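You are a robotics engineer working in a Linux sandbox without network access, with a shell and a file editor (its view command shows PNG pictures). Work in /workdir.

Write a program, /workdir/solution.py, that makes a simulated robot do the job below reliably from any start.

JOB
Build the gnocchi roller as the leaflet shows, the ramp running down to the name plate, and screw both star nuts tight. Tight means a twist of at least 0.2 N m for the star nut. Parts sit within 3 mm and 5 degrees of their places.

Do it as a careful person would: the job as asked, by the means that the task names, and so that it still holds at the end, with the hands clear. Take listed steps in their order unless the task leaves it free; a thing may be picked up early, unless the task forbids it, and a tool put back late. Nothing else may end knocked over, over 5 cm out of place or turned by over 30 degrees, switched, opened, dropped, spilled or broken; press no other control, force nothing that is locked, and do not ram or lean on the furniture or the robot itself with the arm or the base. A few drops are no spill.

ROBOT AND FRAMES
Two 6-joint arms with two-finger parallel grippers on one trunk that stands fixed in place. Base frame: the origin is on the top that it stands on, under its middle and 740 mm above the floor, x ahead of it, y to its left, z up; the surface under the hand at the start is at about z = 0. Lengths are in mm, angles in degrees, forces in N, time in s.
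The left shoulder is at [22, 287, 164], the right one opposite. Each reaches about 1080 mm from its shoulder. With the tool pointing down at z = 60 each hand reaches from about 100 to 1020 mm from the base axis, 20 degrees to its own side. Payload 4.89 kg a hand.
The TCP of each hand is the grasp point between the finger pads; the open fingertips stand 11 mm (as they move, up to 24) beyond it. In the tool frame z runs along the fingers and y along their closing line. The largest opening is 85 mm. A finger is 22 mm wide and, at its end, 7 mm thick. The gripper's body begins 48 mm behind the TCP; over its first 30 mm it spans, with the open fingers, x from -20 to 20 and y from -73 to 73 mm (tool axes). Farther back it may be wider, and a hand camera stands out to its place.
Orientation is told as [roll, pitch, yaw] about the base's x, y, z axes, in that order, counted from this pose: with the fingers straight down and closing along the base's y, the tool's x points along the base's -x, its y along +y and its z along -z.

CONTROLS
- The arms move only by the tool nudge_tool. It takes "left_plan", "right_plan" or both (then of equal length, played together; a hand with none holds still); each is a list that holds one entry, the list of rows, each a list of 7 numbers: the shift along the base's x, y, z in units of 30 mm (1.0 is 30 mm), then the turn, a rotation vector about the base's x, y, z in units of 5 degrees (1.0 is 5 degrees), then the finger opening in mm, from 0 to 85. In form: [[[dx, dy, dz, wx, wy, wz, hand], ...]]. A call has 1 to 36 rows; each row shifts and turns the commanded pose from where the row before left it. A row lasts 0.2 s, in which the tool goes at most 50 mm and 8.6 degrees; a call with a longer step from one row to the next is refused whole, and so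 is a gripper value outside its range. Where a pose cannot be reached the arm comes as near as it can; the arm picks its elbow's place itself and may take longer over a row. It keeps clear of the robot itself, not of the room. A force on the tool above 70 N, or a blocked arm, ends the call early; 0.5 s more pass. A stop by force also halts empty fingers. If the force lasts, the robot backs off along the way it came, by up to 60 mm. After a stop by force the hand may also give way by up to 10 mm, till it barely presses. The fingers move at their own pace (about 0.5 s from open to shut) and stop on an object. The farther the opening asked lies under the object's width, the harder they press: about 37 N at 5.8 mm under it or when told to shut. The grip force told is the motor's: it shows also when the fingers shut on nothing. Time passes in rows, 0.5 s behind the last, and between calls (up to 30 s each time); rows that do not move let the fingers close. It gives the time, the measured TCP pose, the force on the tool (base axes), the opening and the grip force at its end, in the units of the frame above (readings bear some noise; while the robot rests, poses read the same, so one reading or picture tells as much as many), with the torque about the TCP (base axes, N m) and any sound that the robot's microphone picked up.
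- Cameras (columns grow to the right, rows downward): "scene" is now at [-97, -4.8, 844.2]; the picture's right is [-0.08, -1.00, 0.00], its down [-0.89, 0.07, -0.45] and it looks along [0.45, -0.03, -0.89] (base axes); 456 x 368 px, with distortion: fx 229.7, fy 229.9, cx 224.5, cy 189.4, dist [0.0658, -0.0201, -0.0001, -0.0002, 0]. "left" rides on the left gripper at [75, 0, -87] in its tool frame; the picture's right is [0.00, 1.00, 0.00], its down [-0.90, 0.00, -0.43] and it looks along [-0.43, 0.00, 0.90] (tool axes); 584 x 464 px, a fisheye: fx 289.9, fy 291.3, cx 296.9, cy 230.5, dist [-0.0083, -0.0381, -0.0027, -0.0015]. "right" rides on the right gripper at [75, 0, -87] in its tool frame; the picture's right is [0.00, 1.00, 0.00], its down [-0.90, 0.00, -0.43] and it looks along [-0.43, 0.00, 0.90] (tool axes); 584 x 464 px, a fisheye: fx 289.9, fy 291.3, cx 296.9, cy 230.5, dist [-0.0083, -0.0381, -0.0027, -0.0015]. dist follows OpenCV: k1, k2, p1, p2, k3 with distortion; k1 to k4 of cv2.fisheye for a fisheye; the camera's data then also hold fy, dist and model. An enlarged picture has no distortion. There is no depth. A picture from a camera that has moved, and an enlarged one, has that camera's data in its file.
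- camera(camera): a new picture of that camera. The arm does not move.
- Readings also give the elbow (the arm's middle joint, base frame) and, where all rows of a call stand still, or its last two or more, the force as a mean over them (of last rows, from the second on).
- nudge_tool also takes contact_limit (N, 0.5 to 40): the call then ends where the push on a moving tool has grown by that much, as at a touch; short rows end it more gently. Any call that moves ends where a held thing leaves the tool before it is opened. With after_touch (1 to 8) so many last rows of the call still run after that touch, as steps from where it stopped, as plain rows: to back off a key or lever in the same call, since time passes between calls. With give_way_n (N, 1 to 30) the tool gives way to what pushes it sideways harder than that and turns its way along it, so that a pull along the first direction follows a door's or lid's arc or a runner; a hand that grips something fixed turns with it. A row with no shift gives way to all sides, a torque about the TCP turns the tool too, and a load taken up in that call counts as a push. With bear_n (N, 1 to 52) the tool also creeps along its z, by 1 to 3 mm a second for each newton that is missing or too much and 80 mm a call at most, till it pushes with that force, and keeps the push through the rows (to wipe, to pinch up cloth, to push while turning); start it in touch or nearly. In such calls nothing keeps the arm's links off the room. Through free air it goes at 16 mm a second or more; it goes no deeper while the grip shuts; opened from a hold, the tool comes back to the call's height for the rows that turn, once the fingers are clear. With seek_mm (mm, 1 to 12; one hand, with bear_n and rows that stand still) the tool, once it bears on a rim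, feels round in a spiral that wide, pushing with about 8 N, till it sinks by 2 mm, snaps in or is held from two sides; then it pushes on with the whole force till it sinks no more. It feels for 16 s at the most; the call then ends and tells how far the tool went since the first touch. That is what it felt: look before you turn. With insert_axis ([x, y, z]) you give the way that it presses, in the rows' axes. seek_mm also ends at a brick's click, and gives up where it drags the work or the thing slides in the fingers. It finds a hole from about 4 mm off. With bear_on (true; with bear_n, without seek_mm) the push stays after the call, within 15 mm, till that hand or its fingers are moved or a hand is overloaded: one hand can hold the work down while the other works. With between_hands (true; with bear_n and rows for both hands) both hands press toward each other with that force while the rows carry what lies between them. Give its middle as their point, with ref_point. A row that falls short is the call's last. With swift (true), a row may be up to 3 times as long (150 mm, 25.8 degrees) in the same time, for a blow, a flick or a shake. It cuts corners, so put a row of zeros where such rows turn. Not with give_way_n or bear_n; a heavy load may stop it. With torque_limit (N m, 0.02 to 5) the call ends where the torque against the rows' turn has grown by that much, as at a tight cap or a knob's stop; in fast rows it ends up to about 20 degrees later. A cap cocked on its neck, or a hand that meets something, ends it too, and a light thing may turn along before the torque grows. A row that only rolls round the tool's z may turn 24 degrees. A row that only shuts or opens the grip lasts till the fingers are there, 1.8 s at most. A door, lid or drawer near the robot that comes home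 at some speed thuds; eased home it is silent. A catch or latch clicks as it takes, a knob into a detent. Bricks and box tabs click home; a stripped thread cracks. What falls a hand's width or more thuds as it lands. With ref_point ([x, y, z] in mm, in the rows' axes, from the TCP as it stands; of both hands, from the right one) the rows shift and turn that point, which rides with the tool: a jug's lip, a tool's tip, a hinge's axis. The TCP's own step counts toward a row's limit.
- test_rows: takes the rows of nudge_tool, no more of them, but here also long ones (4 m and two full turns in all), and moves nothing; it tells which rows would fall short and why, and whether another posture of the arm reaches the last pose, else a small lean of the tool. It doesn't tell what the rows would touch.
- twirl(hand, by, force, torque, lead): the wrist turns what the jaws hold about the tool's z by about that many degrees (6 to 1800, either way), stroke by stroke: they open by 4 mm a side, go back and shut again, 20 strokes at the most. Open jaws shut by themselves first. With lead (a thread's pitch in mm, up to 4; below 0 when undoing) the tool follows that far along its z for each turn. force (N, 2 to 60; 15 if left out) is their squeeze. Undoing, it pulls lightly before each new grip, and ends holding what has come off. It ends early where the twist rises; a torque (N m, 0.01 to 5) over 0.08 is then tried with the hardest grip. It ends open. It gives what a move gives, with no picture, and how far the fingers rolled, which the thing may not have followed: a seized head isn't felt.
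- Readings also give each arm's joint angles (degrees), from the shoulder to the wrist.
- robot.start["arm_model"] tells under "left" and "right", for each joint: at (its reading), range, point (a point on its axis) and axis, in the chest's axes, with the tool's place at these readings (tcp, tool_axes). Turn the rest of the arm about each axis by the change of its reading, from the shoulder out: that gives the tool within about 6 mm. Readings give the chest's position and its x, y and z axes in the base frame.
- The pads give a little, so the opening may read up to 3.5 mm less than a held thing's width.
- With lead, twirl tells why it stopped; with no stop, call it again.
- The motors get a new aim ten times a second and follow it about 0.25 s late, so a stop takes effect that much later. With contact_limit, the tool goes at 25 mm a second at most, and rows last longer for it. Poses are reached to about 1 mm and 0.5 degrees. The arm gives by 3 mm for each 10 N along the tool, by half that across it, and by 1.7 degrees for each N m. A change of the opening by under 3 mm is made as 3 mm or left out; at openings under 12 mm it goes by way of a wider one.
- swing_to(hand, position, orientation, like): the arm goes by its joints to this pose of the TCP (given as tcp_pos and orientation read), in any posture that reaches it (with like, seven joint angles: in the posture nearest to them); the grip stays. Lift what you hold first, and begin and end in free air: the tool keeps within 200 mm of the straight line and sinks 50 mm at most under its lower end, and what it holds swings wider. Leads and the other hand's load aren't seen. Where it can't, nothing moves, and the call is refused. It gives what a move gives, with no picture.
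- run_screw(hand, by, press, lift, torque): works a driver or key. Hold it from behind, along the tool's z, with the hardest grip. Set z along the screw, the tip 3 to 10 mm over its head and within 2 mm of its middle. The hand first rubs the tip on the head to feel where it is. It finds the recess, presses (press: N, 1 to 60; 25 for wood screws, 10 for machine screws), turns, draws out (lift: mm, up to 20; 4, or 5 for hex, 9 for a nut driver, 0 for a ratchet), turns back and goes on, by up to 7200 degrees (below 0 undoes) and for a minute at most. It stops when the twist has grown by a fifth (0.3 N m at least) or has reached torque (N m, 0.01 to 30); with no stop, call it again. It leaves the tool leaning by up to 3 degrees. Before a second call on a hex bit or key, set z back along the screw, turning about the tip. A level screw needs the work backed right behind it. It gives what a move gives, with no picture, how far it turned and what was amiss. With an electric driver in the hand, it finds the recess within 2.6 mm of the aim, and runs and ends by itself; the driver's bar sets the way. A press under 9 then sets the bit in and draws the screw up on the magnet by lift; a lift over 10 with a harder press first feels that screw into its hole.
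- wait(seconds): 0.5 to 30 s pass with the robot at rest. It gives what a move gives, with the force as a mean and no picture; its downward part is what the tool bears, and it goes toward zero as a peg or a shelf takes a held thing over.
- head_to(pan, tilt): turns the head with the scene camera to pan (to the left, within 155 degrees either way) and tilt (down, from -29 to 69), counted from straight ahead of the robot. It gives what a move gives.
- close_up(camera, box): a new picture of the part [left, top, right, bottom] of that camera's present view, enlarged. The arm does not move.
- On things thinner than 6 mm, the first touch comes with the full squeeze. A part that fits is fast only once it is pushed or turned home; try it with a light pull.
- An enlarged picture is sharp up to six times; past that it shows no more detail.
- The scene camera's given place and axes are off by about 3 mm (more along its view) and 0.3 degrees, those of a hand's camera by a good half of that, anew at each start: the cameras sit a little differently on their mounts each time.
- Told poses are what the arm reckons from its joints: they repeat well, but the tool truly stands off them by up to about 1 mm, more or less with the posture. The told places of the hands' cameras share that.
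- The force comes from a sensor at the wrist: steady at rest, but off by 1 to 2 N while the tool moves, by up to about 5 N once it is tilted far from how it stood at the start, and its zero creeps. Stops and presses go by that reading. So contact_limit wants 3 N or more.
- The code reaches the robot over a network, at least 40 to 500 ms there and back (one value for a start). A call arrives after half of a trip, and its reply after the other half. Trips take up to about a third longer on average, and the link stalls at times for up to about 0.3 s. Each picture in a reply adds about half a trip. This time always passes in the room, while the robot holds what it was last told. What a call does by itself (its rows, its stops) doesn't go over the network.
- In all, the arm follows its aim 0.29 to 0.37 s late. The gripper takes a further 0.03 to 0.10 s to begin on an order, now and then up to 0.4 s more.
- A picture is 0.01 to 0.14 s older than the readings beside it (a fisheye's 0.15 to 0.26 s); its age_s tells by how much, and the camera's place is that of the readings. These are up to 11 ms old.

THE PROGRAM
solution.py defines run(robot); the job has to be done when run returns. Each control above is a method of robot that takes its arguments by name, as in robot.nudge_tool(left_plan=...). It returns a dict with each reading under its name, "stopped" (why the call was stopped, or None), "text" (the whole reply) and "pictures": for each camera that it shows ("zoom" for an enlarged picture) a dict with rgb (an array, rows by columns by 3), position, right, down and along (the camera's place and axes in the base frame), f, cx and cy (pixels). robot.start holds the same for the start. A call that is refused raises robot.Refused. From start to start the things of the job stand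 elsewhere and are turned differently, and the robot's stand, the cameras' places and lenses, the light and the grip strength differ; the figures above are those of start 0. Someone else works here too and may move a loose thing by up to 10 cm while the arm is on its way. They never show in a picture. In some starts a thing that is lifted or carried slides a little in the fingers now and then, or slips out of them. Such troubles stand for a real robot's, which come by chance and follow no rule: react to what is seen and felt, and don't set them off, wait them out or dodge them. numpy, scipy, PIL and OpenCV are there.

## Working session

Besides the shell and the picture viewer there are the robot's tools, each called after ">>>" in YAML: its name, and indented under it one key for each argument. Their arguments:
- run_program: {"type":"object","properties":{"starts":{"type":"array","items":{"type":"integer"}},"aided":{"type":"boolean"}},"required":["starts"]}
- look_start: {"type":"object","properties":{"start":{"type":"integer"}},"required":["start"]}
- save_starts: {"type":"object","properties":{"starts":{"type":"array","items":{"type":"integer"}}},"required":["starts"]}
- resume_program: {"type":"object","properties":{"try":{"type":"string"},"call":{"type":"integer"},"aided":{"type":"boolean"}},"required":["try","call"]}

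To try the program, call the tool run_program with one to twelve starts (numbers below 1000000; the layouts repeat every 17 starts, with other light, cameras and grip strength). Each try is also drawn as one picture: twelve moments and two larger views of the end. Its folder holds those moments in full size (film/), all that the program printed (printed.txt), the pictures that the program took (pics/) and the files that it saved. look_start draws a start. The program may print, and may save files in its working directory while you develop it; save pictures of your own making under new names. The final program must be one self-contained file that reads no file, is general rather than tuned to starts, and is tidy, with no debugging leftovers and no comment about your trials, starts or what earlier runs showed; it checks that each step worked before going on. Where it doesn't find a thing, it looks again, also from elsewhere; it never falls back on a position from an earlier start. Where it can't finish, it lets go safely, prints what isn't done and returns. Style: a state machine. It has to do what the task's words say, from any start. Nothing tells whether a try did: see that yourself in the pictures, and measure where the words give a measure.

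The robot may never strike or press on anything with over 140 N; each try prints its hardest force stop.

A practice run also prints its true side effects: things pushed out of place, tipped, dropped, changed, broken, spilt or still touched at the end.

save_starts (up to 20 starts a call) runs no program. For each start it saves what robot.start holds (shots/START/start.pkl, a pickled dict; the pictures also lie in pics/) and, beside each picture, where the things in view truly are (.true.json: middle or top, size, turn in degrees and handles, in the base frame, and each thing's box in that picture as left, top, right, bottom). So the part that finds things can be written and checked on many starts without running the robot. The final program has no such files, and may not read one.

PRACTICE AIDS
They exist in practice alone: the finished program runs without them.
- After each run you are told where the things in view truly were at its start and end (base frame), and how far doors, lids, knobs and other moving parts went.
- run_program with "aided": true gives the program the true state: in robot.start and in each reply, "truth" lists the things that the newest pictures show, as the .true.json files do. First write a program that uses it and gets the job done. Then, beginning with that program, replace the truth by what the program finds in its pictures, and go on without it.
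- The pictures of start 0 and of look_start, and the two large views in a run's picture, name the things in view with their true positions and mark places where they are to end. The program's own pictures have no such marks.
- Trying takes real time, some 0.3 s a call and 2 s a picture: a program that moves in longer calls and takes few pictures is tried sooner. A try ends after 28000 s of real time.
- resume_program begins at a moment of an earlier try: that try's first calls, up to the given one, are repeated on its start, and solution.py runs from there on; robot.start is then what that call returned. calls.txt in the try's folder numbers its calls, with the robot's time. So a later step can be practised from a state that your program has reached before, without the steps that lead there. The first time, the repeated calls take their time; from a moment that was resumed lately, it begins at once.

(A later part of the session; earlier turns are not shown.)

```bash
cd /workdir && cat src/i_job.py
```

```text
# ---------------------------------------------------------------- the job

SQUEEZE = 10.0
PITCH, TIGHT = 1.25, 0.3
PATIENCE = 15


class State(enum.Enum):
    """Each state is run by the method of Job that it names."""
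    START = "start"
    CALIBRATE = "calibrate"
    SURVEY = "survey"
    FIND = "find"
    CHOOSE = "choose"
    INSPECT = "inspect"
    MAKE_ROOM = "make_room"
    APPROACH = "approach"
    GRASP = "grasp"
    CARRY = "carry"
    INSERT = "insert"
    SET_DOWN = "set_down"
    SCREW = "screw"
    RELEASE = "release"
    VERIFY = "verify"
    RECOVER = "recover"
    FINISH = "finish"
    GIVE_UP = "give_up"
    DONE = None


class Job:
    def __init__(self, robot):
        self.robot, self.body, self.world = robot, Body(robot), World()
        self.steps = list(STEPS)
        self.calibrated = False
        self.hand = None       # the hand that is at work; the other one is parked
        self.part = None       # the part that it deals with
        self.plan, self.purpose = None, Purpose.MOUNT
        self.seat = None       # the plan's place, as seen from the base
        self.hold = None       # the part's pose in the tool frame, while it is held
        self.gripped = None    # that pose as the grasp, or the last slide, left it
        self.tight = False
        self.setbacks = self.misses = 0

    def run(self):
        state = State.START
        while state is not State.DONE:
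            state = state if self.setbacks < PATIENCE else State.GIVE_UP
            try:
                state = getattr(self, state.value)()
            except (Setback, self.robot.Refused) as reason:
                print(f"Setback in {state.name}: {reason}")
                state, self.setbacks = State.RECOVER, self.setbacks + 1

    @property
    def step(self):
        return self.steps[0]

    # ---- getting about

    def room(self):
        return Room(self.world, self.hand, None if self.hold is None else self.part)

    def go(self, pose):
        stops = self.room().route(self.hand.pose, pose, self.hold)
        if stops is None:
            raise Setback("there is no clear way")
        self.hand.travel(stops)

    def go_to_see(self, point, distance, turned=0.0):
        """Takes the hand's camera over a point, the hand turned by at least so much. Tells whether it could."""
        room = self.room()
        for pose in room.viewpoints(point, distance):
            stops = between(pose, self.hand.pose)[1] >= turned and room.way_to(pose)
            if stops:
                self.hand.travel(stops)
                return True
        return False

    def park(self):
        if self.hand:
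            self.hand.travel(self.room().way_back(PARKS[self.hand.name]))
            self.hand.trail, self.hand = [], None

    def let_go(self, opening):
        """Opens the fingers and draws them back. Returns why they stopped early, or None."""
        hand, self.hold = self.hand, None
        hand.grip(opening)
        back = backed(hand.pose, BACK_OFF)
        return hand.feel(back, 12, step=5) if self.room().arm_gaps(back[None])[0][0] > 0 else None

    def use(self, hand):
        if hand is not self.hand:
            self.park()
            self.hand = hand

    def hands_for(self, point):
        """Both hands, the one that sees a point more easily first."""
        def strain(hand):
            room = Room(self.world, hand)
            return room.strain(np.array(room.viewpoints(point, 250) + [np.eye(4)])).min()
        return sorted(self.body.hands, key=lambda hand: strain(hand) + np.linalg.norm(hand.arm.root - point) / 300)

    def send_to_see(self, point, distance):
        for hand in self.hands_for(point):
            self.use(hand)
            if self.go_to_see(point, distance):
                return True
        return False

    # ---- looking

    def look_round(self, thing, seen):
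        """This sighting or, if it leaves doubt, a better one from a wider picture."""
        if seen.match < SURE:
            found = self.world.find(thing, self.hand.look(thing.corners, 200, tiles=2), ranks=3)
            return found if found.merit > seen.merit + 0.05 else seen
        return seen

    def expect(self, thing, view, least=FOUND):
        seen = self.look_round(thing, self.world.locate(thing, view))
        if seen.merit < least:
            raise Setback(f"the {thing.kind.name} is not where it was")
        thing.put(seen.pose)

    def examine(self, margin):
        """Measures the part and what stands round it with the hand's camera."""
        world, part = self.world, self.part
        view = self.hand.look(part.corners, margin)
        for thing in world.standing(part, world.leaflet, world.mast):
            if thing.hulls.distance(part.corners, 80.0).min() < 60:
                seen = world.track(thing, view)
                if thing in world.parts and seen.seen > 0.6:
                    seen = world.locate(thing, view)
                if seen.edges > 0.55 and seen.seen > (0.1 if thing in world.boards else 0.4):
                    thing.put(seen.pose)
        self.expect(part, view)

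    def holding(self):
        return self.hold is not None and self.hand.gap > self.plan.grasp.width - 0.6 * SQUEEZE

    def measure_hold(self, view):
        """Finds where the part sits in the fingers; it may have slid along them or turned between them."""
        tool, shape, alone = self.hand.pose, self.part.shape, Hulls()
        if not self.holding():
            raise Setback("the part has left the fingers")
        seen = fit(shape, tool @ self.gripped, view, alone, [2, 1, 2, 1, 2, 1], tool)
        if seen.merit < 0.75:
            pivot = apply(self.gripped, self.plan.grasp.point)
            shifts = lattice(17.5, 17.5, 2.5)[:, [0, 2, 1]] @ tool[:3, :3].T
            candidates = []
            for angle in range(-48, 49, 4):
                pose = tool @ shift(*pivot) @ rot_y(angle) @ shift(*-pivot) @ self.gripped
                merits = rate_shifts(shape, pose, shifts, view, alone, 2.5)
                candidates.append((merits.max(), shift(*shifts[merits.argmax()]) @ pose))
            slid = max((fit(shape, pose, view, alone, [4, 1, 4, 1, 4, 1], tool, FINE)
                        for _, pose in sorted(candidates, key=lambda candidate: -candidate[0])[:6]), key=merit)
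            if slid.merit > max(FOUND, seen.merit + 0.03 + 0.005 * min(sum(between(slid.pose, seen.pose)), 20)):
                seen, self.gripped = slid, inv(tool) @ slid.pose
        if seen.merit > 0.35:
            self.hold = inv(tool) @ seen.pose
        self.part.pose = tool @ self.hold

    def sight_seat(self):
        """Measures the held part and the base in one picture. Returns the tool pose that seats the part."""
        world, base = self.world, self.world.base
        view = self.hand.look(np.r_[base.corners, apply(self.hand.pose @ self.hold, self.part.shape.corners)])
        self.measure_hold(view)
        seen = self.look_round(base, world.track(base, view))
        if seen.match < FOUND:
            raise Setback("the base is not where it was")
        base.put(seen.pose)
        place = base.pose @ self.seat
        if self.step.kind is PUSHER:
            expected = base.pose @ next(step.place for step in STEPS if step.kind is HOPPER)
            hopper = fit(HOPPER.shape, expected, view, self.part.hulls, [1, 1, 0.3, 0.2, 0.2, 1.5], reaches=FINE)
            place = hopper.pose @ inv(expected) @ place
        return place @ inv(self.hold)

    def sight_seated(self):
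        """Measures the base, and the part as it sits at its place. Tells whether the picture showed it."""
        world, part = self.world, self.part
        view = self.hand.look(np.r_[world.base.corners, part.corners])
        seen = world.track(world.base, view)
        if seen.match > 0.6:
            world.base.put(seen.pose)
        place = world.base.pose @ self.step.place
        if part.kind is NUT:
            poses = [lifted(place, height) @ rot_z(spin) for height in np.arange(0, 12, 1.5) for spin in leans(30, 12)]
            seen = world.pick_out(part, view, poses, [0.7, 0.7, 2, 1, 1, 15])
        else:
            spin_slack = 1.5 if part.kind.axis is None else 8
            poses = [part.pose] + [place @ rot_x(spin) for spin in self.step.spins]
            seen = world.pick_out(part, view, poses, [1.5, 1.5, 2, spin_slack, spin_slack, 1.5])
        if seen.merit > 0.58:
            part.put(seen.pose)
        return seen.merit > 0.58

    def offset(self, part):
        return part.kind.offset(part.pose, self.world.base.pose @ self.step.place)

    def on_rod(self, part):
        sideways, upward, angle = self.offset(part)
        return part.kind is NUT and sideways < 3 and upward < 10 and angle < 8

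    def seated(self, part):
        if part.kind is NUT:
            return self.tight and self.on_rod(part)
        sideways, upward, angle = self.offset(part)
        return sideways < 3 and abs(upward) < 2.2 and angle < 3.5

    # ---- planning

    def candidates(self):
        """The loose parts that would do for the step; a nut that is on its rod already has no rival."""
        parts = [part for part in self.world.loose() if part.kind is self.step.kind]
        return [part for part in parts if self.on_rod(part)] or parts

    def lost(self):
        return self.world.leaflet.pose is None or self.world.base.pose is None or (
            self.calibrated and not self.candidates())

    def places(self, part, purpose):
        """Where a part may go for a purpose. A resting place costs the more, the harder it is to go on from there."""
        if purpose is Purpose.MOUNT:
            step = next(step for step in self.steps if step.kind is part.kind)
            return [Place(part.pose, 0.0)] if self.on_rod(part) else final_places(self.world, step)
        places = resting_places(self.world, part, part.kind.ways_down(purpose))
        after = Purpose(purpose - 1)
        goals = places and self.places(part, after)
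        if not goals:
            return places
        costs = [Room(self.world, hand, part, share=1.0).prospects(part.kind.grasps_for(after), places, goals)
                 for hand in self.body.hands]
        costs = np.min([*costs, [place.cost + DETOURS[purpose] for place in places]], axis=0)
        return [Place(place.pose, cost) for place, cost in zip(places, costs)]

    def tasks(self):
        """The parts that may be picked up next, and what for. What lies in the way is put aside first."""
        in_the_way = self.world.in_the_way(self.step) if self.setbacks < PATIENCE // 3 else []
        return (in_the_way, ASIDE) if in_the_way else (self.candidates(), list(Purpose))

    def best_plan(self, hands, parts, purposes):
        """The cheapest plan and its purpose. The more a part has been handled, the less a detour is worth."""
        best = None, None
        for purpose, part in itertools.product(purposes, parts):
            detour = DETOURS[purpose] * (1 + part.handled)
            if not best[0] or best[0].cost > detour + EASIEST * purpose:
                places = [place._replace(cost=place.cost + detour) for place in self.places(part, purpose)]
                for room in (Room(self.world, hand, part, share=1.0) for hand in hands):
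                    plan = places and room.plan(part.kind.grasps_for(purpose), places)
                    if plan and (not best[0] or plan.cost < best[0].cost):
                        best = plan, purpose
        return best

    def plan_onward(self, purposes):
        """Plans anew for the part as it is held now. Tells whether there is a plan."""
        self.part.pose = self.hand.pose @ self.hold
        grasp = self.plan.grasp._replace(pose=inv(self.hold))
        for purpose in purposes:
            places = self.places(self.part, purpose)
            plan = places and self.room().plan([grasp], places, holding=True)
            if plan:
                self.adopt(plan, purpose)
                return True
        return False

    def adopt(self, plan, purpose):
        self.use(plan.hand)
        self.plan, self.part, self.purpose = plan, plan.part, purpose
        self.seat = inv(self.world.base.pose) @ plan.place

    # ---- the states

    def start(self):
        """Lifts both hands out of the head's view and finds the base and the leaflet."""
        for hand in self.body.hands:
            hand.move(lifted(hand.pose, max(0, 520 - hand.pose[2, 3])))
            hand.travel([PARKS[hand.name]])
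            hand.trail.clear()
        self.body.face_table()
        view = self.body.survey()
        self.body.camera.balance(view)
        self.world.leaflet.pose = self.world.base.pose = None
        self.world.find_landmarks(view)
        return State.FIND if self.lost() else State.CALIBRATE

    def calibrate(self):
        """Sights the base from two sides with each hand, then with the head, to learn how the cameras sit."""
        base, others = self.world.base, self.world.hulls(self.world.base)
        for hand in self.body.hands:
            self.use(hand)
            sightings = []
            for turned in (0, 115):
                if self.go_to_see(base.middle, 260, turned):
                    view = hand.look(base.corners, 25)
                    hand.camera.balance(view)
                    self.expect(base, view, SURE)
                    sightings.append((view, base.pose))
            correction, base.pose = calibrate(sightings, base.shape, levelled(base.pose), others,
                                              (1.2, 1.2, 2, 0.12, 0.12, 0.12), (5, 5, 0.3, 0.1, 0.1, 3))
            if between(correction, np.eye(4))[0] > 8:
                raise Setback("the views of the base do not agree")
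            hand.camera.correction = correction
        self.park()
        view = self.body.survey()
        seen = self.world.locate(base, view)
        if seen.merit < FOUND or between(seen.pose, base.pose)[0] > 20:
            raise Setback("the head does not see the base where the hands did")
        self.body.camera.correction, _ = calibrate([(view, seen.pose)], base.shape, base.pose, others,
                                                   (3, 3, 4, 0.3, 0.3, 0.3), (0.4, 0.4, 0.3, 0.1, 0.1, 0.1))
        view.correct(self.body.camera.correction)
        self.calibrated, self.world.leaflet.pose, self.setbacks = True, None, 0
        self.world.take_stock(view)
        return State.FIND if self.lost() else State.CHOOSE

    def survey(self):
        """Checks from above that all things stand where they did."""
        self.park()
        self.plan = None
        self.world.review(self.body.survey())
        return State.FIND if self.lost() else State.CHOOSE

    def find(self):
        """Looks over the table with the hands' cameras for what the head did not find."""
        for spot in TABLE_MIDDLE + sorted(lattice(200, 450, 200)[::2], key=np.linalg.norm):
            if self.send_to_see(spot, 430):
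                view = self.hand.look(spot[None], 400, tiles=2)
                if self.calibrated:
                    self.world.take_stock(view, ranks=3)
                else:
                    self.world.find_landmarks(view)
                if not self.lost():
                    return State.CHOOSE if self.calibrated else State.CALIBRATE
        self.setbacks += PATIENCE // 3
        raise Setback("something that is needed is nowhere to be seen")

    def choose(self):
        """Picks a part, a hand and a grasp. A part that lies badly is first put down in a better way."""
        plan, purpose = self.best_plan([self.hand] if self.hand else self.body.hands, *self.tasks())
        if plan and (not self.hand or plan.cost < (self.plan.cost + 3 if self.plan else 5)):
            self.adopt(plan, purpose)
            return State.APPROACH
        if self.hand:
            self.park()
            return State.CHOOSE
        return State.INSPECT

    def inspect(self):
        """Takes a closer look at a part that there seems to be no way to handle."""
        parts, self.setbacks = self.tasks()[0], self.setbacks + 2
        self.part, self.plan = parts[self.setbacks // 2 % len(parts)], None
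        if self.setbacks >= PATIENCE or not self.send_to_see(self.part.middle, 270):
            raise Setback(f"there is no way to handle the {self.part.kind.name}")
        self.examine(60)
        self.park()
        return State.CHOOSE if self.best_plan(self.body.hands, *self.tasks())[0] else State.MAKE_ROOM

    def make_room(self):
        """Puts aside what lies against the part."""
        plan, purpose = self.best_plan(self.body.hands, self.world.beside(self.part), ASIDE)
        if not plan:
            return State.INSPECT
        self.adopt(plan, purpose)
        return State.APPROACH

    def approach(self):
        """Looks at the part from above the things, and again from close by."""
        hand, part, grasp = self.hand, self.part, self.plan.grasp
        hand.opening, planned = self.plan.opening, part.pose
        for high in (True, False):
            hover = backed(part.pose @ grasp.pose, HOVER)
            self.go(self.room().above(hover) if high else hover)
            self.examine(70 if high else 35)
            distance, angle = between(planned, part.pose)
            if distance > 15 or angle > 15:
                self.setbacks += 1
                return State.CHOOSE
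        if self.seated(part):
            return State.VERIFY
        room, pick = Room(self.world, hand, part), part.pose @ grasp.pose
        fingers = room.fingers(pick, grasp.width)
        if not np.isfinite(fingers.cost) or not hand.reaches([pick]):
            self.setbacks += 1
            return State.CHOOSE
        hand.opening = fingers.opening
        return State.GRASP

    def grasp(self):
        hand, grasp = self.hand, self.plan.grasp
        pick = self.part.pose @ grasp.pose
        hand.move(backed(pick, HOVER - 10))
        hand.settle(backed(pick, 40), 0.5)
        stopped = hand.feel(pick, 8, step=4)
        if between(hand.pose, pick)[0] > 3:
            raise Setback(f"the fingers did not get round the part: {stopped}")
        hand.grip(grasp.width - SQUEEZE)
        if abs(hand.gap - grasp.width) > 4:
            raise Setback(f"the fingers shut to {hand.gap:.0f} mm instead of {grasp.width:.0f}")
        hold = inv(hand.pose) @ self.part.pose
        self.hold = self.gripped = shift(y=-apply(hold, grasp.point)[1]) @ hold
        self.part.handled, self.misses = self.part.handled + 1, 0
        return State.SCREW if self.on_rod(self.part) else State.CARRY

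    def carry(self):
        """Lifts the part and takes it over its place."""
        hand = self.hand
        if hand.pose[2, 3] < self.room().above(hand.pose, self.hold)[2, 3] - 15:
            stopped = hand.feel(lifted(hand.pose, 22), 20, step=5)
            if stopped:
                raise Setback(stopped)
        self.go(self.room().above(self.plan.place @ inv(self.hold), self.hold))
        return State.INSERT if self.purpose is Purpose.MOUNT else State.SET_DOWN

    def line_up(self, sight, height):
        """Brings the part to this height over its place, by what sight() measures. Returns the tool's goal."""
        hand = self.hand
        for _ in range(6):
            goal = sight()
            hover = lifted(goal, height)
            distance, angle = between(hand.pose, hover)
            if distance < 2.5 and angle < 1.5:
                return goal
            over = lifted(hover, max(0, hand.pose[2, 3] - hover[2, 3]))
            distance, angle = between(hand.pose, over)
            if distance > 15 or angle > 10:
                self.go(self.room().above(goal, self.hold))
                continue
            room = self.room()
            if not np.isfinite(room.fingers(goal, self.plan.grasp.width).cost + room.strain(goal[None])[0]):
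                raise Setback("the hand would not fit at the place with the part held so")
            hand.settle(over, 0.7)
            stopped = hand.feel(hover, 10, step=5)
            if stopped:
                raise Setback(stopped)
        raise Setback("the part does not come to rest over its place")

    def insert(self):
        """Lowers the part into its place, by feel."""
        hand, kind = self.hand, self.part.kind
        goal = self.line_up(self.sight_seat, kind.entry + 10)
        hand.settle(lifted(goal, kind.entry + 3), 0.3)
        hand.feel(lifted(goal, -3), 8)
        short = hand.pose[2, 3] - goal[2, 3]
        if not self.holding():
            raise Setback("the part has left the fingers")
        if kind is NUT and 2 < short < 9:
            return State.SCREW
        if kind is not NUT and (short < 2.5 or short < kind.entry / 3 and self.misses):
            return State.RELEASE
        raise Setback(f"the part stopped {short:.1f} mm above its place")

    def set_down(self):
        """Stands the part on a board, to take it anew."""
        def sight():
            self.measure_hold(self.hand.look(apply(self.hand.pose @ self.hold, self.part.shape.corners), 20))
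            return self.plan.place @ inv(self.hold)

        goal = self.line_up(sight, 12)
        self.hand.feel(lifted(goal, -6), 4, step=1.5)
        if not self.holding():
            raise Setback("the part has left the fingers")
        if self.hand.pose[2, 3] > goal[2, 3] + 7 and not self.misses:
            raise Setback("something is in the way under the part")
        return State.RELEASE

    def screw(self):
        """Twirls the nut down its rod till the twist says that it is tight."""
        hand, nut = self.hand, self.part
        nut.pose, self.hold, self.tight = hand.pose @ self.hold, None, False
        for _ in range(8):
            reply = self.body.call("twirl", hand=hand.name, by=1080, force=15, torque=TIGHT, lead=PITCH)
            hand.opening = hand.gap
            if not self.sight_seated() or not self.on_rod(nut):
                raise Setback("the nut is not on its rod")
            if "torque asked" in (reply["stopped"] or "") and self.offset(nut)[1] < 2.2:
                self.tight = True
                return State.RELEASE
            place = lifted(self.world.base.pose @ self.step.place, max(0, self.offset(nut)[1]))
            upright = aligning(hand.pose[:3, 2], -UP) @ shift(*-hand.pose[:3, 3]) @ hand.pose
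            hand.settle(shift(*apply(place, self.plan.grasp.pose[2, 3] * UP)) @ upright, 0.7)
        raise Setback("the nut does not get tight")

    def release(self):
        hand = self.hand
        if self.hold is not None:
            self.part.pose = hand.pose @ self.hold
        fingers = Room(self.world, hand, self.part).fingers(hand.pose, self.plan.grasp.width)
        stopped = self.let_go(fingers.opening or self.plan.release)
        if stopped:
            raise Setback(stopped)
        return State.VERIFY

    def verify(self):
        """Checks that the part stands as it was put."""
        part, self.plan = self.part, None
        if self.purpose is not Purpose.MOUNT:
            self.examine(40)
            self.setbacks += 1
            return State.CHOOSE
        for attempt in range(3):
            if attempt and not self.go_to_see(part.middle, 230, turned=55):
                break
            if self.sight_seated() and self.seated(part):
                print(f"The {self.step.name} is in place.")
                self.world.mount(part)
                self.steps.pop(0)
                self.setbacks, self.tight = 0, False
                for hand in self.body.hands:
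                    hand.shunned.clear()
                return State.SURVEY if self.steps else State.FINISH
        self.examine(60)
        print(f"The {self.step.name} does not sit right.")
        self.setbacks += 1
        return State.CHOOSE

    def recover(self):
        """Goes on with the part if it is still held, and else draws the hand back for a new survey."""
        hand = self.hand
        if hand:
            hand.shunned.append(hand.pose)
        if self.holding():
            self.misses += 1
            hand.feel(self.room().above(hand.pose, self.hold), 25, step=5)
            if self.plan_onward(list(Purpose)[self.purpose is not Purpose.MOUNT or self.misses > 2:]):
                return State.CARRY
            raise Setback("there is no place for the part that is held")
        dropped = self.hold is not None
        if dropped:
            self.part.pose, self.hold = hand.pose @ self.hold, None
        if hand and hand.pose[2, 3] < self.room().above(hand.pose, headroom=10)[2, 3]:
            self.let_go(max(self.plan.opening if self.plan else 0, hand.gap + 5))
        if dropped and self.purpose is Purpose.MOUNT and self.offset(self.part)[0] < 10:
            self.part.pose = self.world.base.pose @ self.seat
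            return State.VERIFY
        return State.SURVEY if self.calibrated else State.START

    def finish(self):
        self.park()
        print("The gnocchi roller is built.")
        return State.DONE

    def give_up(self):
        """Puts down what is held, parks the hands and tells what is left."""
        print("Not done: " + ", ".join(step.name for step in self.steps))
        try:
            if self.holding():
                if self.plan_onward(ASIDE):
                    self.go(self.room().above(self.plan.place @ inv(self.hold), self.hold))
                self.hand.feel(lifted(self.hand.pose, -self.hand.pose[2, 3]), 5, step=4)
            if self.hand:
                self.let_go(self.hand.gap + 14)
            self.park()
        except (Setback, self.robot.Refused) as reason:
            print(f"The hand could not be parked: {reason}")
        return State.DONE


def run(robot):
    Job(robot).run()
```

```bash
cd /workdir && cat src/c_arm.py src/e_hand.py src/f_kinds.py
```

```text
# ---------------------------------------------------------------- the robot's own shape

HANDS = ("left", "right")
DOWNWARD = rot_y(180)
WIDEST = 85.0
CAMERA_PLACE = np.array([75.0, 0.0, -87.0])
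CAMERA_TILT = 25.5
BALL = unit([way for way in itertools.product((-1, 0, 1), repeat=3) if any(way)])


def knuckle(gap):
    """Angle of a finger's inner link, and y and z of its far joint in the tool frame."""
    y = gap / 2 + 7.2
    angle = np.arcsin((y - 12.7) / 57.15)
    return angle, y, 57.15 * np.cos(angle) - 76.5


def fingertip(gap):
    """How far the fingertips stand beyond the TCP."""
    return knuckle(gap)[2] + 43.9


def link_outline(a, b, radius):
    points = np.r_[circle(radius, 8) + a, circle(radius, 8) + b]
    return points[ConvexHull(points).vertices]


@functools.cache
def gripper_shape(gap):
    """The gripper in the tool frame, at an opening in whole mm."""
    shape = Shape()
    angle, y, z = knuckle(gap)
    swing = np.radians(34.8) - angle
    upper, lower = (30.6 + 31.5 * np.cos(swing), -83 + 31.5 * np.sin(swing)), (y + 16.5, z - 6)
    for place in (SIDEWAYS, rot_z(180) @ SIDEWAYS):
        shape.prism(rectangle(3.5, 18.75) + [gap / 2 + 3.5, z + 25.15], -11, 11, "black", place)
        shape.prism(rectangle(3, 18.5) + [gap / 2 + 10, z + 19], -8.5, 8.5, "black", place)
        for a, b, half in (((y, z), lower, 15), ((12.7, -76.5), (y, z), 19.5), (upper, lower, 15),
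                           ((30.6, -83), upper, 7)):
            shape.prism(link_outline(a, b, 6.6), -half, half, "black", place)
    shape.prism(np.array([(-37, -103), (37, -103), (41, -78), (17, -48), (-17, -48), (-41, -78.0)]),
                -19, 19, "black", SIDEWAYS)
    shape.prism(circle(38, 12), -160, -95, "black")
    shape.prism(rectangle(13, 16) + [-43, 0], -120, -82, "black")
    shape.in_view = Hulls(shape.hulls.solids)
    shape.prism(rectangle(13, 13), -26, 0, "black", shift(*CAMERA_PLACE) @ rot_y(-CAMERA_TILT))
    shape.prism(rectangle(22, 6) + [-32, 0], -18, -6, "black", shift(*CAMERA_PLACE) @ rot_y(-CAMERA_TILT))
    shape.finish(spacing=5.0, skin_spacing=7.0)
    return shape


def straight(start, end, step, step_angle, long_way=False):
    """Tool poses along a straight move, both ends included."""
    swing = rotvec(aligning(start[:3, 2], end[:3, 2]))
    spin = rotvec(inv(turn(swing) @ start) @ end)[2]
    spin -= 360 * np.sign(spin) * long_way
    count = int(max(np.linalg.norm(end[:3, 3] - start[:3, 3]) / step,
                    np.hypot(np.linalg.norm(swing), spin) / step_angle)) + 1
    shares = np.linspace(0, 1, count + 1)[:, None]
    poses = np.tile(np.eye(4), (count + 1, 1, 1))
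    poses[:, :3, :3] = (Rotation.from_rotvec(shares * swing, degrees=True).as_matrix() @ start[:3, :3]
                        @ Rotation.from_rotvec(shares * UP * spin, degrees=True).as_matrix())
    poses[:, :3, 3] = start[:3, 3] + shares * (end[:3, 3] - start[:3, 3])
    return poses


class Arm:
    """Where an arm's links lie for a pose of its tool, in the posture that the arm starts in."""

    wrist, hand = 100.0, 242.0

    def __init__(self, model, chest):
        points = np.array(model["point"]) + chest
        across = np.array(model["axis"][1])
        self.root = points[0]
        self.upper, self.fore = (np.linalg.norm(np.cross(points[b] - points[a], across)) for a, b in ((1, 3), (3, 4)))
        self.offset = (points[6] - points[0]) @ across
        self.ranges = np.array(model["range"])

    def posture(self, poses):
        """For each tool pose: the leeway to the arm's limits (1 is ample, 0 none), the wrist's roll, and the
        links as (from, to, radius)."""
        along = poses[:, :3, 2]
        centre = poses[:, :3, 3] - self.hand * along
        out = centre - self.root
        flat = np.hypot(out[:, 0], out[:, 1])
        bearing = np.arctan2(out[:, 1], out[:, 0]) - np.arcsin(np.clip(self.offset / flat, -1, 1))
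        ahead = np.c_[np.cos(bearing), np.sin(bearing), 0 * bearing]
        across = np.cross(UP, ahead)
        stub = unit(np.cross(along, across))
        wrist = centre - self.wrist * stub
        x, z = np.einsum("ij,ij->i", wrist - self.root, ahead), wrist[:, 2] - self.root[2]
        span = np.hypot(x, z)
        bend = np.arccos(np.clip((span ** 2 - self.upper ** 2 - self.fore ** 2) / (2 * self.upper * self.fore), -1, 1))
        lean = np.arctan2(x, z) - np.arctan2(self.fore * np.sin(bend), self.upper + self.fore * np.cos(bend))
        pitch = np.degrees(lean + bend - np.arctan2(-stub[:, 2], np.einsum("ij,ij->i", stub, ahead)))
        roll = np.degrees(np.arctan2(np.einsum("ij,ij->i", poses[:, :3, 0], np.cross(along, stub)),
                                     -np.einsum("ij,ij->i", poses[:, :3, 0], stub)))
        leeway = np.minimum((flat - abs(self.offset)) / 40, (1 - np.abs(np.einsum("ij,ij->i", along, across))) / 0.07)
        lean_angle, bend_angle = np.degrees([lean, bend])
        for joint, angle, spare in ((1, lean_angle, 20), (3, bend_angle, 12), (4, pitch, 10), (6, roll, 12)):
            low, high = self.ranges[joint]
            leeway = np.minimum(leeway, np.minimum(angle - low, high - angle) / spare)
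        side = np.sign(self.offset) * across
        root = np.tile(self.root, (len(poses), 1))
        elbow = root + self.upper * (np.sin(lean)[:, None] * ahead + np.cos(lean)[:, None] * UP)
        links = [(root + 38 * side, root + 158 * side, 60), (root + 138 * side, elbow + 138 * side, 50),
                 (elbow + 27 * side, elbow + 147 * side, 56), (elbow + 7 * side, wrist - 127 * side, 40),
                 (wrist - 147 * side, wrist, 42), (wrist - 10 * stub, centre, 42),
                 (centre - 20 * along, centre + 70 * along, 42)]
        return leeway, roll, links

    def balls(self, poses):
        """Leeway, roll, and the links as rows of balls: centres (pose, ball, 3) and radii."""
        leeway, roll, links = self.posture(poses)
        centres, radii = [], []
        for a, b, radius in links:
            count = int(np.linalg.norm(b[0] - a[0]) / 25) + 2
            centres.append(a[:, None] + np.linspace(0, 1, count)[:, None] * (b - a)[:, None])
            radii += [radius] * count
        return leeway, roll, np.concatenate(centres, 1), np.array(radii, float)

    def sweep(self, start, end, step, step_angle):
        """Tool poses along a straight move, rolling the way round that the wrist allows."""
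        poses = straight(start, end, step, step_angle)
        if np.abs(np.diff(self.posture(poses)[1])).max() > 180:
            return straight(start, end, step, step_angle, long_way=True)
        return poses


# ---------------------------------------------------------------- moving and looking

ROW_STEP, ROW_ANGLE = 35.0, 7.0
PARKS = {"left": shift(290, 210, 620) @ DOWNWARD, "right": shift(290, -210, 620) @ DOWNWARD}


class Setback(Exception):
    """Something did not go as meant."""


def rows_through(poses, opening):
    return [[*map(float, np.r_[(b[:3, 3] - a[:3, 3]) / 30, rotvec(b @ inv(a)) / 5]), float(opening)]
            for a, b in zip(poses, poses[1:])]


class Hand:
    """One arm with its gripper and its camera."""

    def __init__(self, body, name):
        self.body, self.name, self.opening = body, name, WIDEST
        start = body.robot.start
        self.arm = Arm(start["arm_model"][name], np.array(start["chest position"]))
        self.read(start)
        self.camera = Camera(body.robot, name)
        self.mount = inv(self.pose) @ camera_pose(self.camera.lens)
        self.trail = []      # the way that it has come through free air since it was parked
        self.shunned = []    # poses at which something has gone wrong in the present step

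    def read(self, reply):
        self.pose = shift(*reply[self.name + "_tcp_pos"])
        self.pose[:3, :3] = Rotation.from_euler("xyz", reply[self.name + "_orientation"], degrees=True).as_matrix()
        self.pose = self.pose @ DOWNWARD
        self.gap = reply[self.name + "_finger_gap"]

    @property
    def shape(self):
        return gripper_shape(int(np.clip(round(self.gap), 0, WIDEST)))

    def sweep(self, stops, step=ROW_STEP, step_angle=ROW_ANGLE):
        return np.array([pose for a, b in zip(stops, stops[1:]) for pose in self.arm.sweep(a, b, step, step_angle)[1:]])

    def follow(self, poses, **options):
        """Takes the tool through these poses, one to a row, and lets it come to rest.
        Returns why it stopped early, or None."""
        for first in range(0, len(poses), 32):
            piece = [*straight(self.pose, poses[first], 45, 8), *poses[first + 1:first + 32]]
            rows = rows_through(piece + piece[-1:] * 2, self.opening)
            reply = self.body.call("nudge_tool", **{self.name + "_plan": [rows]}, **options)
            leaning = re.search(r"leant on something, up to \d\d+", reply["text"])
            stopped = reply["stopped"] or leaning and f"the arm {leaning[0]} N"
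            distance, angle = between(self.pose, piece[-1])
            if stopped or distance > 8 or angle > 3:
                return stopped or "the arm fell short"
        return None

    def move(self, target, step=ROW_STEP, **options):
        """A straight move that has to arrive."""
        stopped = self.follow(straight(self.pose, target, step, ROW_ANGLE)[1:], **options)
        if stopped:
            raise Setback(stopped)

    def feel(self, target, force, step=2.5):
        """A slow straight move that ends at a touch. Returns why it stopped early, or None."""
        return self.follow(straight(self.pose, target, step, ROW_ANGLE)[1:], contact_limit=force)

    def travel(self, stops):
        """A move through free air, by way of these poses."""
        poses = [self.pose, *self.sweep([self.pose, *stops])]
        stopped = self.follow(poses[1:])
        self.trail += poses[:np.argmin([sum(between(pose, self.pose)) for pose in poses])] + [self.pose]
        if stopped:
            raise Setback(stopped)

    def reaches(self, stops):
        """Whether the robot itself says that the hand can go by way of these poses."""
        poses = self.sweep([self.pose, *stops], 200, 45)
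        rows = rows_through([self.pose, *poses[::-(len(poses) // 36 + 1)][::-1]], 60)
        try:
            reply = self.body.robot.test_rows(**{self.name + "_plan": [rows]})
        except self.body.robot.Refused:
            return False
        return "short" not in reply["text"]

    def grip(self, opening):
        self.opening = float(np.clip(opening, 0, WIDEST))
        self.follow([self.pose])

    def settle(self, target, within):
        """Closes in on a pose till the measured pose agrees with it."""
        for _ in range(4):
            if max(between(self.pose, target)) > within:
                self.move(target, step=10)

    def look(self, points, margin=10.0, tiles=1):
        """An enlarged view of the region of these points, made of tiles x tiles pictures."""
        eye = self.pose @ self.mount
        pixels, lens = self.camera.pixels(eye, points), self.camera.lens
        scale = lens["f"] / np.linalg.norm(points - eye[:3, 3], axis=1).mean()
        half = np.clip(np.ptp(pixels, axis=0).max() / 2 + margin * scale, 50, 170)
        centre = np.array([lens["cx"], lens["cy"]])
        middle = ((pixels.min(0) + pixels.max(0)) / 2).clip(centre - 215 + half, centre + 215 - half)
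        size = min(half, 1.15 * half / tiles)
        middles = middle + list(itertools.product(np.linspace(size - half, half - size, tiles), repeat=2))
        view = self.camera.zoom(np.c_[middles - size, middles + size])
        view.mask([apply(self.pose, solid.corners) for solid in self.shape.in_view.solids], 1.5)
        return view


class Body:
    """The robot: its two hands and its head."""

    def __init__(self, robot):
        self.robot = robot
        self.hands = [Hand(self, name) for name in HANDS]
        self.camera = Camera(robot, "scene")
        self.eye = None

    def call(self, control, **arguments):
        reply = getattr(self.robot, control)(**arguments)
        for hand in self.hands:
            hand.read(reply)
        return reply

    def face_table(self):
        self.call("head_to", pan=0, tilt=62)
        self.eye = camera_pose(self.robot.camera(camera="scene")["pictures"]["scene"])

    def survey(self):
        """The head's view of the table."""
        tile = level(rectangle(158, 200), 0)
        tiles = [self.camera.pixels(self.eye, tile + [x, y, 0]) for x in (370, 85, 655) for y in (0, -370, 370)]
        view = self.camera.zoom([np.r_[corners.min(0), corners.max(0)] for corners in tiles])
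        for hand in self.hands:
            view.mask([apply(hand.pose, solid.corners) for solid in hand.shape.in_view.solids], 8)
            view.mask([np.r_[a + radius * BALL, b + radius * BALL]
                       for a, b, radius in hand.arm.posture(hand.pose[None])[2]], 10)
        view.mask([solid.corners for solid in MAST.shape.hulls.solids], 8)
        return view


# ---------------------------------------------------------------- how things lie, are held and are set in

Grasp = collections.namedtuple("Grasp", "pose point width cost final")


def grasps(point, closing, approach, width, depth, leans, cost=0.0, final=True):
    """Tool poses that pinch a point along `closing`, with the fingertips `depth` beyond it. The tool comes
    along `approach`, leant about the closing line. Only final grasps are used to set the part in."""
    found = []
    for lean, side in itertools.product(leans, (1, -1)):
        pose = np.eye(4)
        pose[:3, 1] = side * unit(closing)
        pose[:3, 2] = apply(turn(unit(closing) * lean), unit(approach))
        pose[:3, 0] = np.cross(pose[:3, 1], pose[:3, 2])
        pose[:3, 3] = point + pose[:3, 2] * (depth - fingertip(width))
        found.append(Grasp(pose, np.array(point, float), width, cost, final))
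    return found


def leans(most, step=15):
    return range(-most, most + 1, step)


def both_ways(*angles):
    return [sign * angle for angle in angles for sign in (1, -1)]


def round_grasps(point, width, depth, angles, step=6, **options):
    """Grasps from all sides of an upright round piece."""
    return [grasp for angle in range(0, 180, step) for grasp in grasps(
        point, rot_z(angle)[:3, 0], -UP, width, depth, angles, **options)]


def barrel_grasps(x, step, angles, depths):
    """Grasps from all sides of a roller; deep ones at right angles to its axle are the best.
    Where its sides are not free, it can be taken by the barrel's ends."""
    found = []
    for spin, lean, depth in itertools.product(range(0, 360, step), angles, depths):
        _, closing, approach = rot_x(spin)[:3, :3].T
        found += grasps((x, 0, 0), closing, approach, 35.4, depth, [lean], abs(lean) / 15 + (8 - depth) / 2)
    for approach in (rot_x(spin)[:3, 2] for spin in range(0, 360, 10)):
        found += grasps(-12 * approach, X, approach, 78, 5, [0], cost=2, final=False)
    return found


@dataclass(eq=False)
class Kind:
    """A sort of thing."""
    name: str
    shape: Shape
    colour: str
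    rests: tuple = ([np.eye(4)],)       # the ways it can lie, in ranks from the commonest on
    stands: tuple = (np.eye(4),)        # the ways to put it down from which it can be set in
    lays: tuple = ()                    # ways to put it down that lead toward those
    likenesses: tuple = (np.eye(4),)    # the turns that leave it looking the same
    grasps: tuple = ()
    entry: float = 0.0                  # how far it is lowered into its place
    sink: float = 0.0                   # how far its pegs go into holes when it is upright
    axis: np.ndarray = None             # the axis that it may turn about in its place
    seats: tuple = ()                   # a board's holders for parts

    def __post_init__(self):
        self.key = self.shape.skin_points[self.shape.skin_colours == self.colour].mean(0)
        self.spread = 6 + 0.3 * self.shape.radius

    def rests_to(self, rank):
        return list(itertools.chain(*self.rests[:rank]))

    def ways_down(self, regrips):
        """The ways to put it down after which it has to be taken anew so often."""
        return (self.stands, self.lays, self.rests[-1] * bool(self.lays))[regrips - 1]

    def grasps_for(self, regrips):
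        return [grasp for grasp in self.grasps if grasp.final or regrips]

    def tumbles(self):
        """Tilts of all sorts, as a part may have after a fall."""
        spacing = np.clip(1000 / self.shape.radius, 14, 20)
        ups = []
        for tilt in np.arange(spacing, 180, spacing):
            for bearing in np.linspace(0, 360, int(360 * np.sin(np.radians(tilt)) / spacing) + 1, endpoint=False):
                up = (rot_z(bearing) @ rot_x(tilt))[:3, 2]
                if not ups or max(np.max(ups @ like[:3, :3] @ up) for like in self.likenesses) < np.cos(
                        np.radians(0.7 * spacing)):
                    ups.append(up)
        return [aligning(up, UP) for up in ups]

    def apart(self, a, b):
        """How far two poses are apart, as the largest shift of a corner."""
        corners = self.shape.corners
        return min(np.linalg.norm(apply(a @ like, corners) - apply(b, corners), axis=1).max()
                   for like in self.likenesses)

    def nearest(self, pose, other):
        """Of the poses that look like this one, the nearest to another."""
        return pose @ max(self.likenesses, key=lambda like: np.sum((pose @ like)[:3, :3] * other[:3, :3]))

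    def offset(self, pose, place):
        """How a pose is off a place: sideways, upward, and by what angle."""
        error = inv(place) @ self.nearest(pose, place)
        angle = np.linalg.norm(rotvec(error))
        if self.axis is not None:
            angle = angle_between(error[:3, :3] @ self.axis, self.axis)
        return np.hypot(*error[:2, 3]), error[2, 3], angle


HALF_TURNS = [np.eye(4), rot_z(180)]
BASE = Kind("base", base_shape(), "teal")
LEAFLET = Kind("leaflet", leaflet_shape(), "paper")
MAST = Kind("mast", mast_shape(), "black")
RAMP = Kind("ramp", ramp_shape(), "wood", entry=12, sink=12,
            rests=[[np.eye(4), rot_y(27), rot_y(-27)], [rot_y(90), rot_y(-90)], [rot_x(163.4), rot_x(-90)]],
            stands=[rot_y(angle) for angle in both_ways(27, 45)], lays=[rot_x(-90)],
            grasps=grasps((0, 6, 15), X, -UP, 54, 6, leans(45))
            + grasps((0, 12, 19), X, -UP, 54, 4, leans(45), cost=1)
            + grasps((0, 6, 15), X, UP, 54, 6, leans(120), final=False)
            + grasps((17, 47, 18), UP, -X, 36, 3, leans(30), final=False)
            + grasps((-17, 47, 18), UP, X, 36, 3, leans(30), final=False))
FRAME = Kind("side frame", frame_shape(), "cream", likenesses=HALF_TURNS, entry=101,
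             rests=[[np.eye(4)], [rot_y(90)], [rot_x(94.7), rot_x(180)]], lays=[rot_y(90), rot_x(94.7)],
             grasps=grasps((0, 0, 65), X, -UP, 16, 12, leans(45))
             + grasps((0, 0, 72), Y, -UP, 78.2, -2, both_ways(35, 45, 55), cost=3)
             + grasps((0, 0, 72), Y, -UP, 78.2, 3, both_ways(75, 90, 105), cost=1, final=False)
             + grasps((5, 0, 75), Y, -X, 25.8, 2.5, [0], cost=2, final=False)
             + grasps((-5, 0, 75), Y, X, 25.8, 2.5, [0], cost=2, final=False)
             + grasps((0, 0, 40), X, UP, 16, 8, leans(135), final=False))
PLAIN_ROLLER = Kind("plain roller", roller_shape(crank=False), "wood", entry=38, axis=X,
                    grasps=barrel_grasps(0, 10, leans(36, 18), [8]),
                    likenesses=[half @ rot_x(angle) for half in HALF_TURNS for angle in range(0, 360, 10)])
CRANK_DOWN = [rot_x(-78), rot_x(78)]
CRANK_ROLLER = Kind("crank roller", roller_shape(crank=True), "wood", entry=38, axis=X,
                    grasps=barrel_grasps(12, 5, leans(18, 9), [8, 5]), rests=[CRANK_DOWN], stands=CRANK_DOWN)
HOPPER = Kind("hopper", hopper_shape(), "teal", likenesses=HALF_TURNS, entry=16,
              rests=[[np.eye(4)], [rot_x(108)], [rot_x(180)]], lays=[rot_x(108)],
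              grasps=grasps((0, 0, 20), Y, -UP, 36.8, 9, leans(45))
              + grasps((0, 0, 24), X, -UP, 50.8, 4, leans(60), cost=2, final=False)
              + grasps((43, 0, 2.5), X, UP, 41.9, 4, leans(45), cost=2, final=False))
NUT = Kind("star nut", nut_shape(), "black", entry=11, axis=UP,
           likenesses=[rot_z(angle) for angle in range(0, 360, 60)],
           rests=[[np.eye(4)], [rot_x(tilt) @ rot_z(spin) for tilt in (79, 90, 104, 118) for spin in (0, 30)],
                  [rot_x(180)]],
           lays=[rot_x(79) @ rot_z(angle) for angle in (0, 30)],
           grasps=round_grasps((0, 0, 35), 26.2, 3.5, [0], step=15)
           + round_grasps((0, 0, 35), 26.2, 3, both_ways(20, 35, 45, 53, 60), final=False)
           + round_grasps((0, 0, 13), 15, 2.5, both_ways(90, 105, 120, 135) + [180], final=False)
           + grasps((0, 0, 21), UP, X, 42, 2, range(0, 360, 15), cost=2, final=False))
PUSHER = Kind("dough pusher", pusher_shape(), "brown", likenesses=HALF_TURNS, entry=29,
              rests=[[np.eye(4)], [rot_x(77), rot_y(77), rot_x(109), rot_y(123)], [rot_x(180)]],
              lays=[rot_x(77), rot_y(77)],
              grasps=grasps((0, 0, 31.4), Y, -UP, 39.6, 4.5, leans(30))
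              + round_grasps((0, 0, 52), 24, 7, leans(45), step=90, cost=3)
              + round_grasps((0, 0, 52), 24, 7, leans(60), cost=4, final=False)
              + grasps((0, 0, 30), UP, X, 60.5, 4, range(0, 360, 15), cost=2, final=False)
              + grasps((0, 0, 14), X, UP, 42, 3, leans(90), cost=1, final=False)
              + grasps((0, 0, 14), Y, UP, 28, 3, leans(90), cost=1, final=False))
PEGS = (-75, 70), (-5, 70)
FRAME_BOARD = Kind("side frame board", board_shape(PEGS), "board", likenesses=HALF_TURNS,
                   seats=[(RAMP, shift(70, 60, BOARD_TOP) @ rot_z(180))]
                   + [(FRAME, shift(*peg, BOARD_TOP)) for peg in PEGS])
ROLLER_BOARD = Kind("roller board", board_shape(), "board", likenesses=HALF_TURNS,
                    seats=[(CRANK_ROLLER, shift(5, -20, 34) @ rot_z(90) @ rot_x(-78)),
                           (PLAIN_ROLLER, shift(-70, 40, 34) @ rot_z(90))])

Step = collections.namedtuple("Step", "name kind place spins", defaults=[(0,)])

# The leaflet's steps, with each part's place on the base. The crank is on the right, seen from the name plate,
# and may stand at any of its spins.
STEPS = [
    Step("ramp", RAMP, shift(0, -20, BASE_TOP)),
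    Step("first side frame", FRAME, shift(-ROD_X, ROD_Y, BASE_TOP)),
    Step("second side frame", FRAME, shift(ROD_X, ROD_Y, BASE_TOP)),
    Step("plain roller", PLAIN_ROLLER, shift(0, ROD_Y + SLOT_Y, 85)),
    Step("crank roller", CRANK_ROLLER, shift(0, ROD_Y - SLOT_Y, 85), range(-170, 181, 10)),
    Step("hopper", HOPPER, shift(0, ROD_Y, 105)),
    Step("first star nut", NUT, shift(-ROD_X, ROD_Y, 110)),
    Step("second star nut", NUT, shift(ROD_X, ROD_Y, 110)),
    Step("dough pusher", PUSHER, shift(0, ROD_Y, 110)),
]
```

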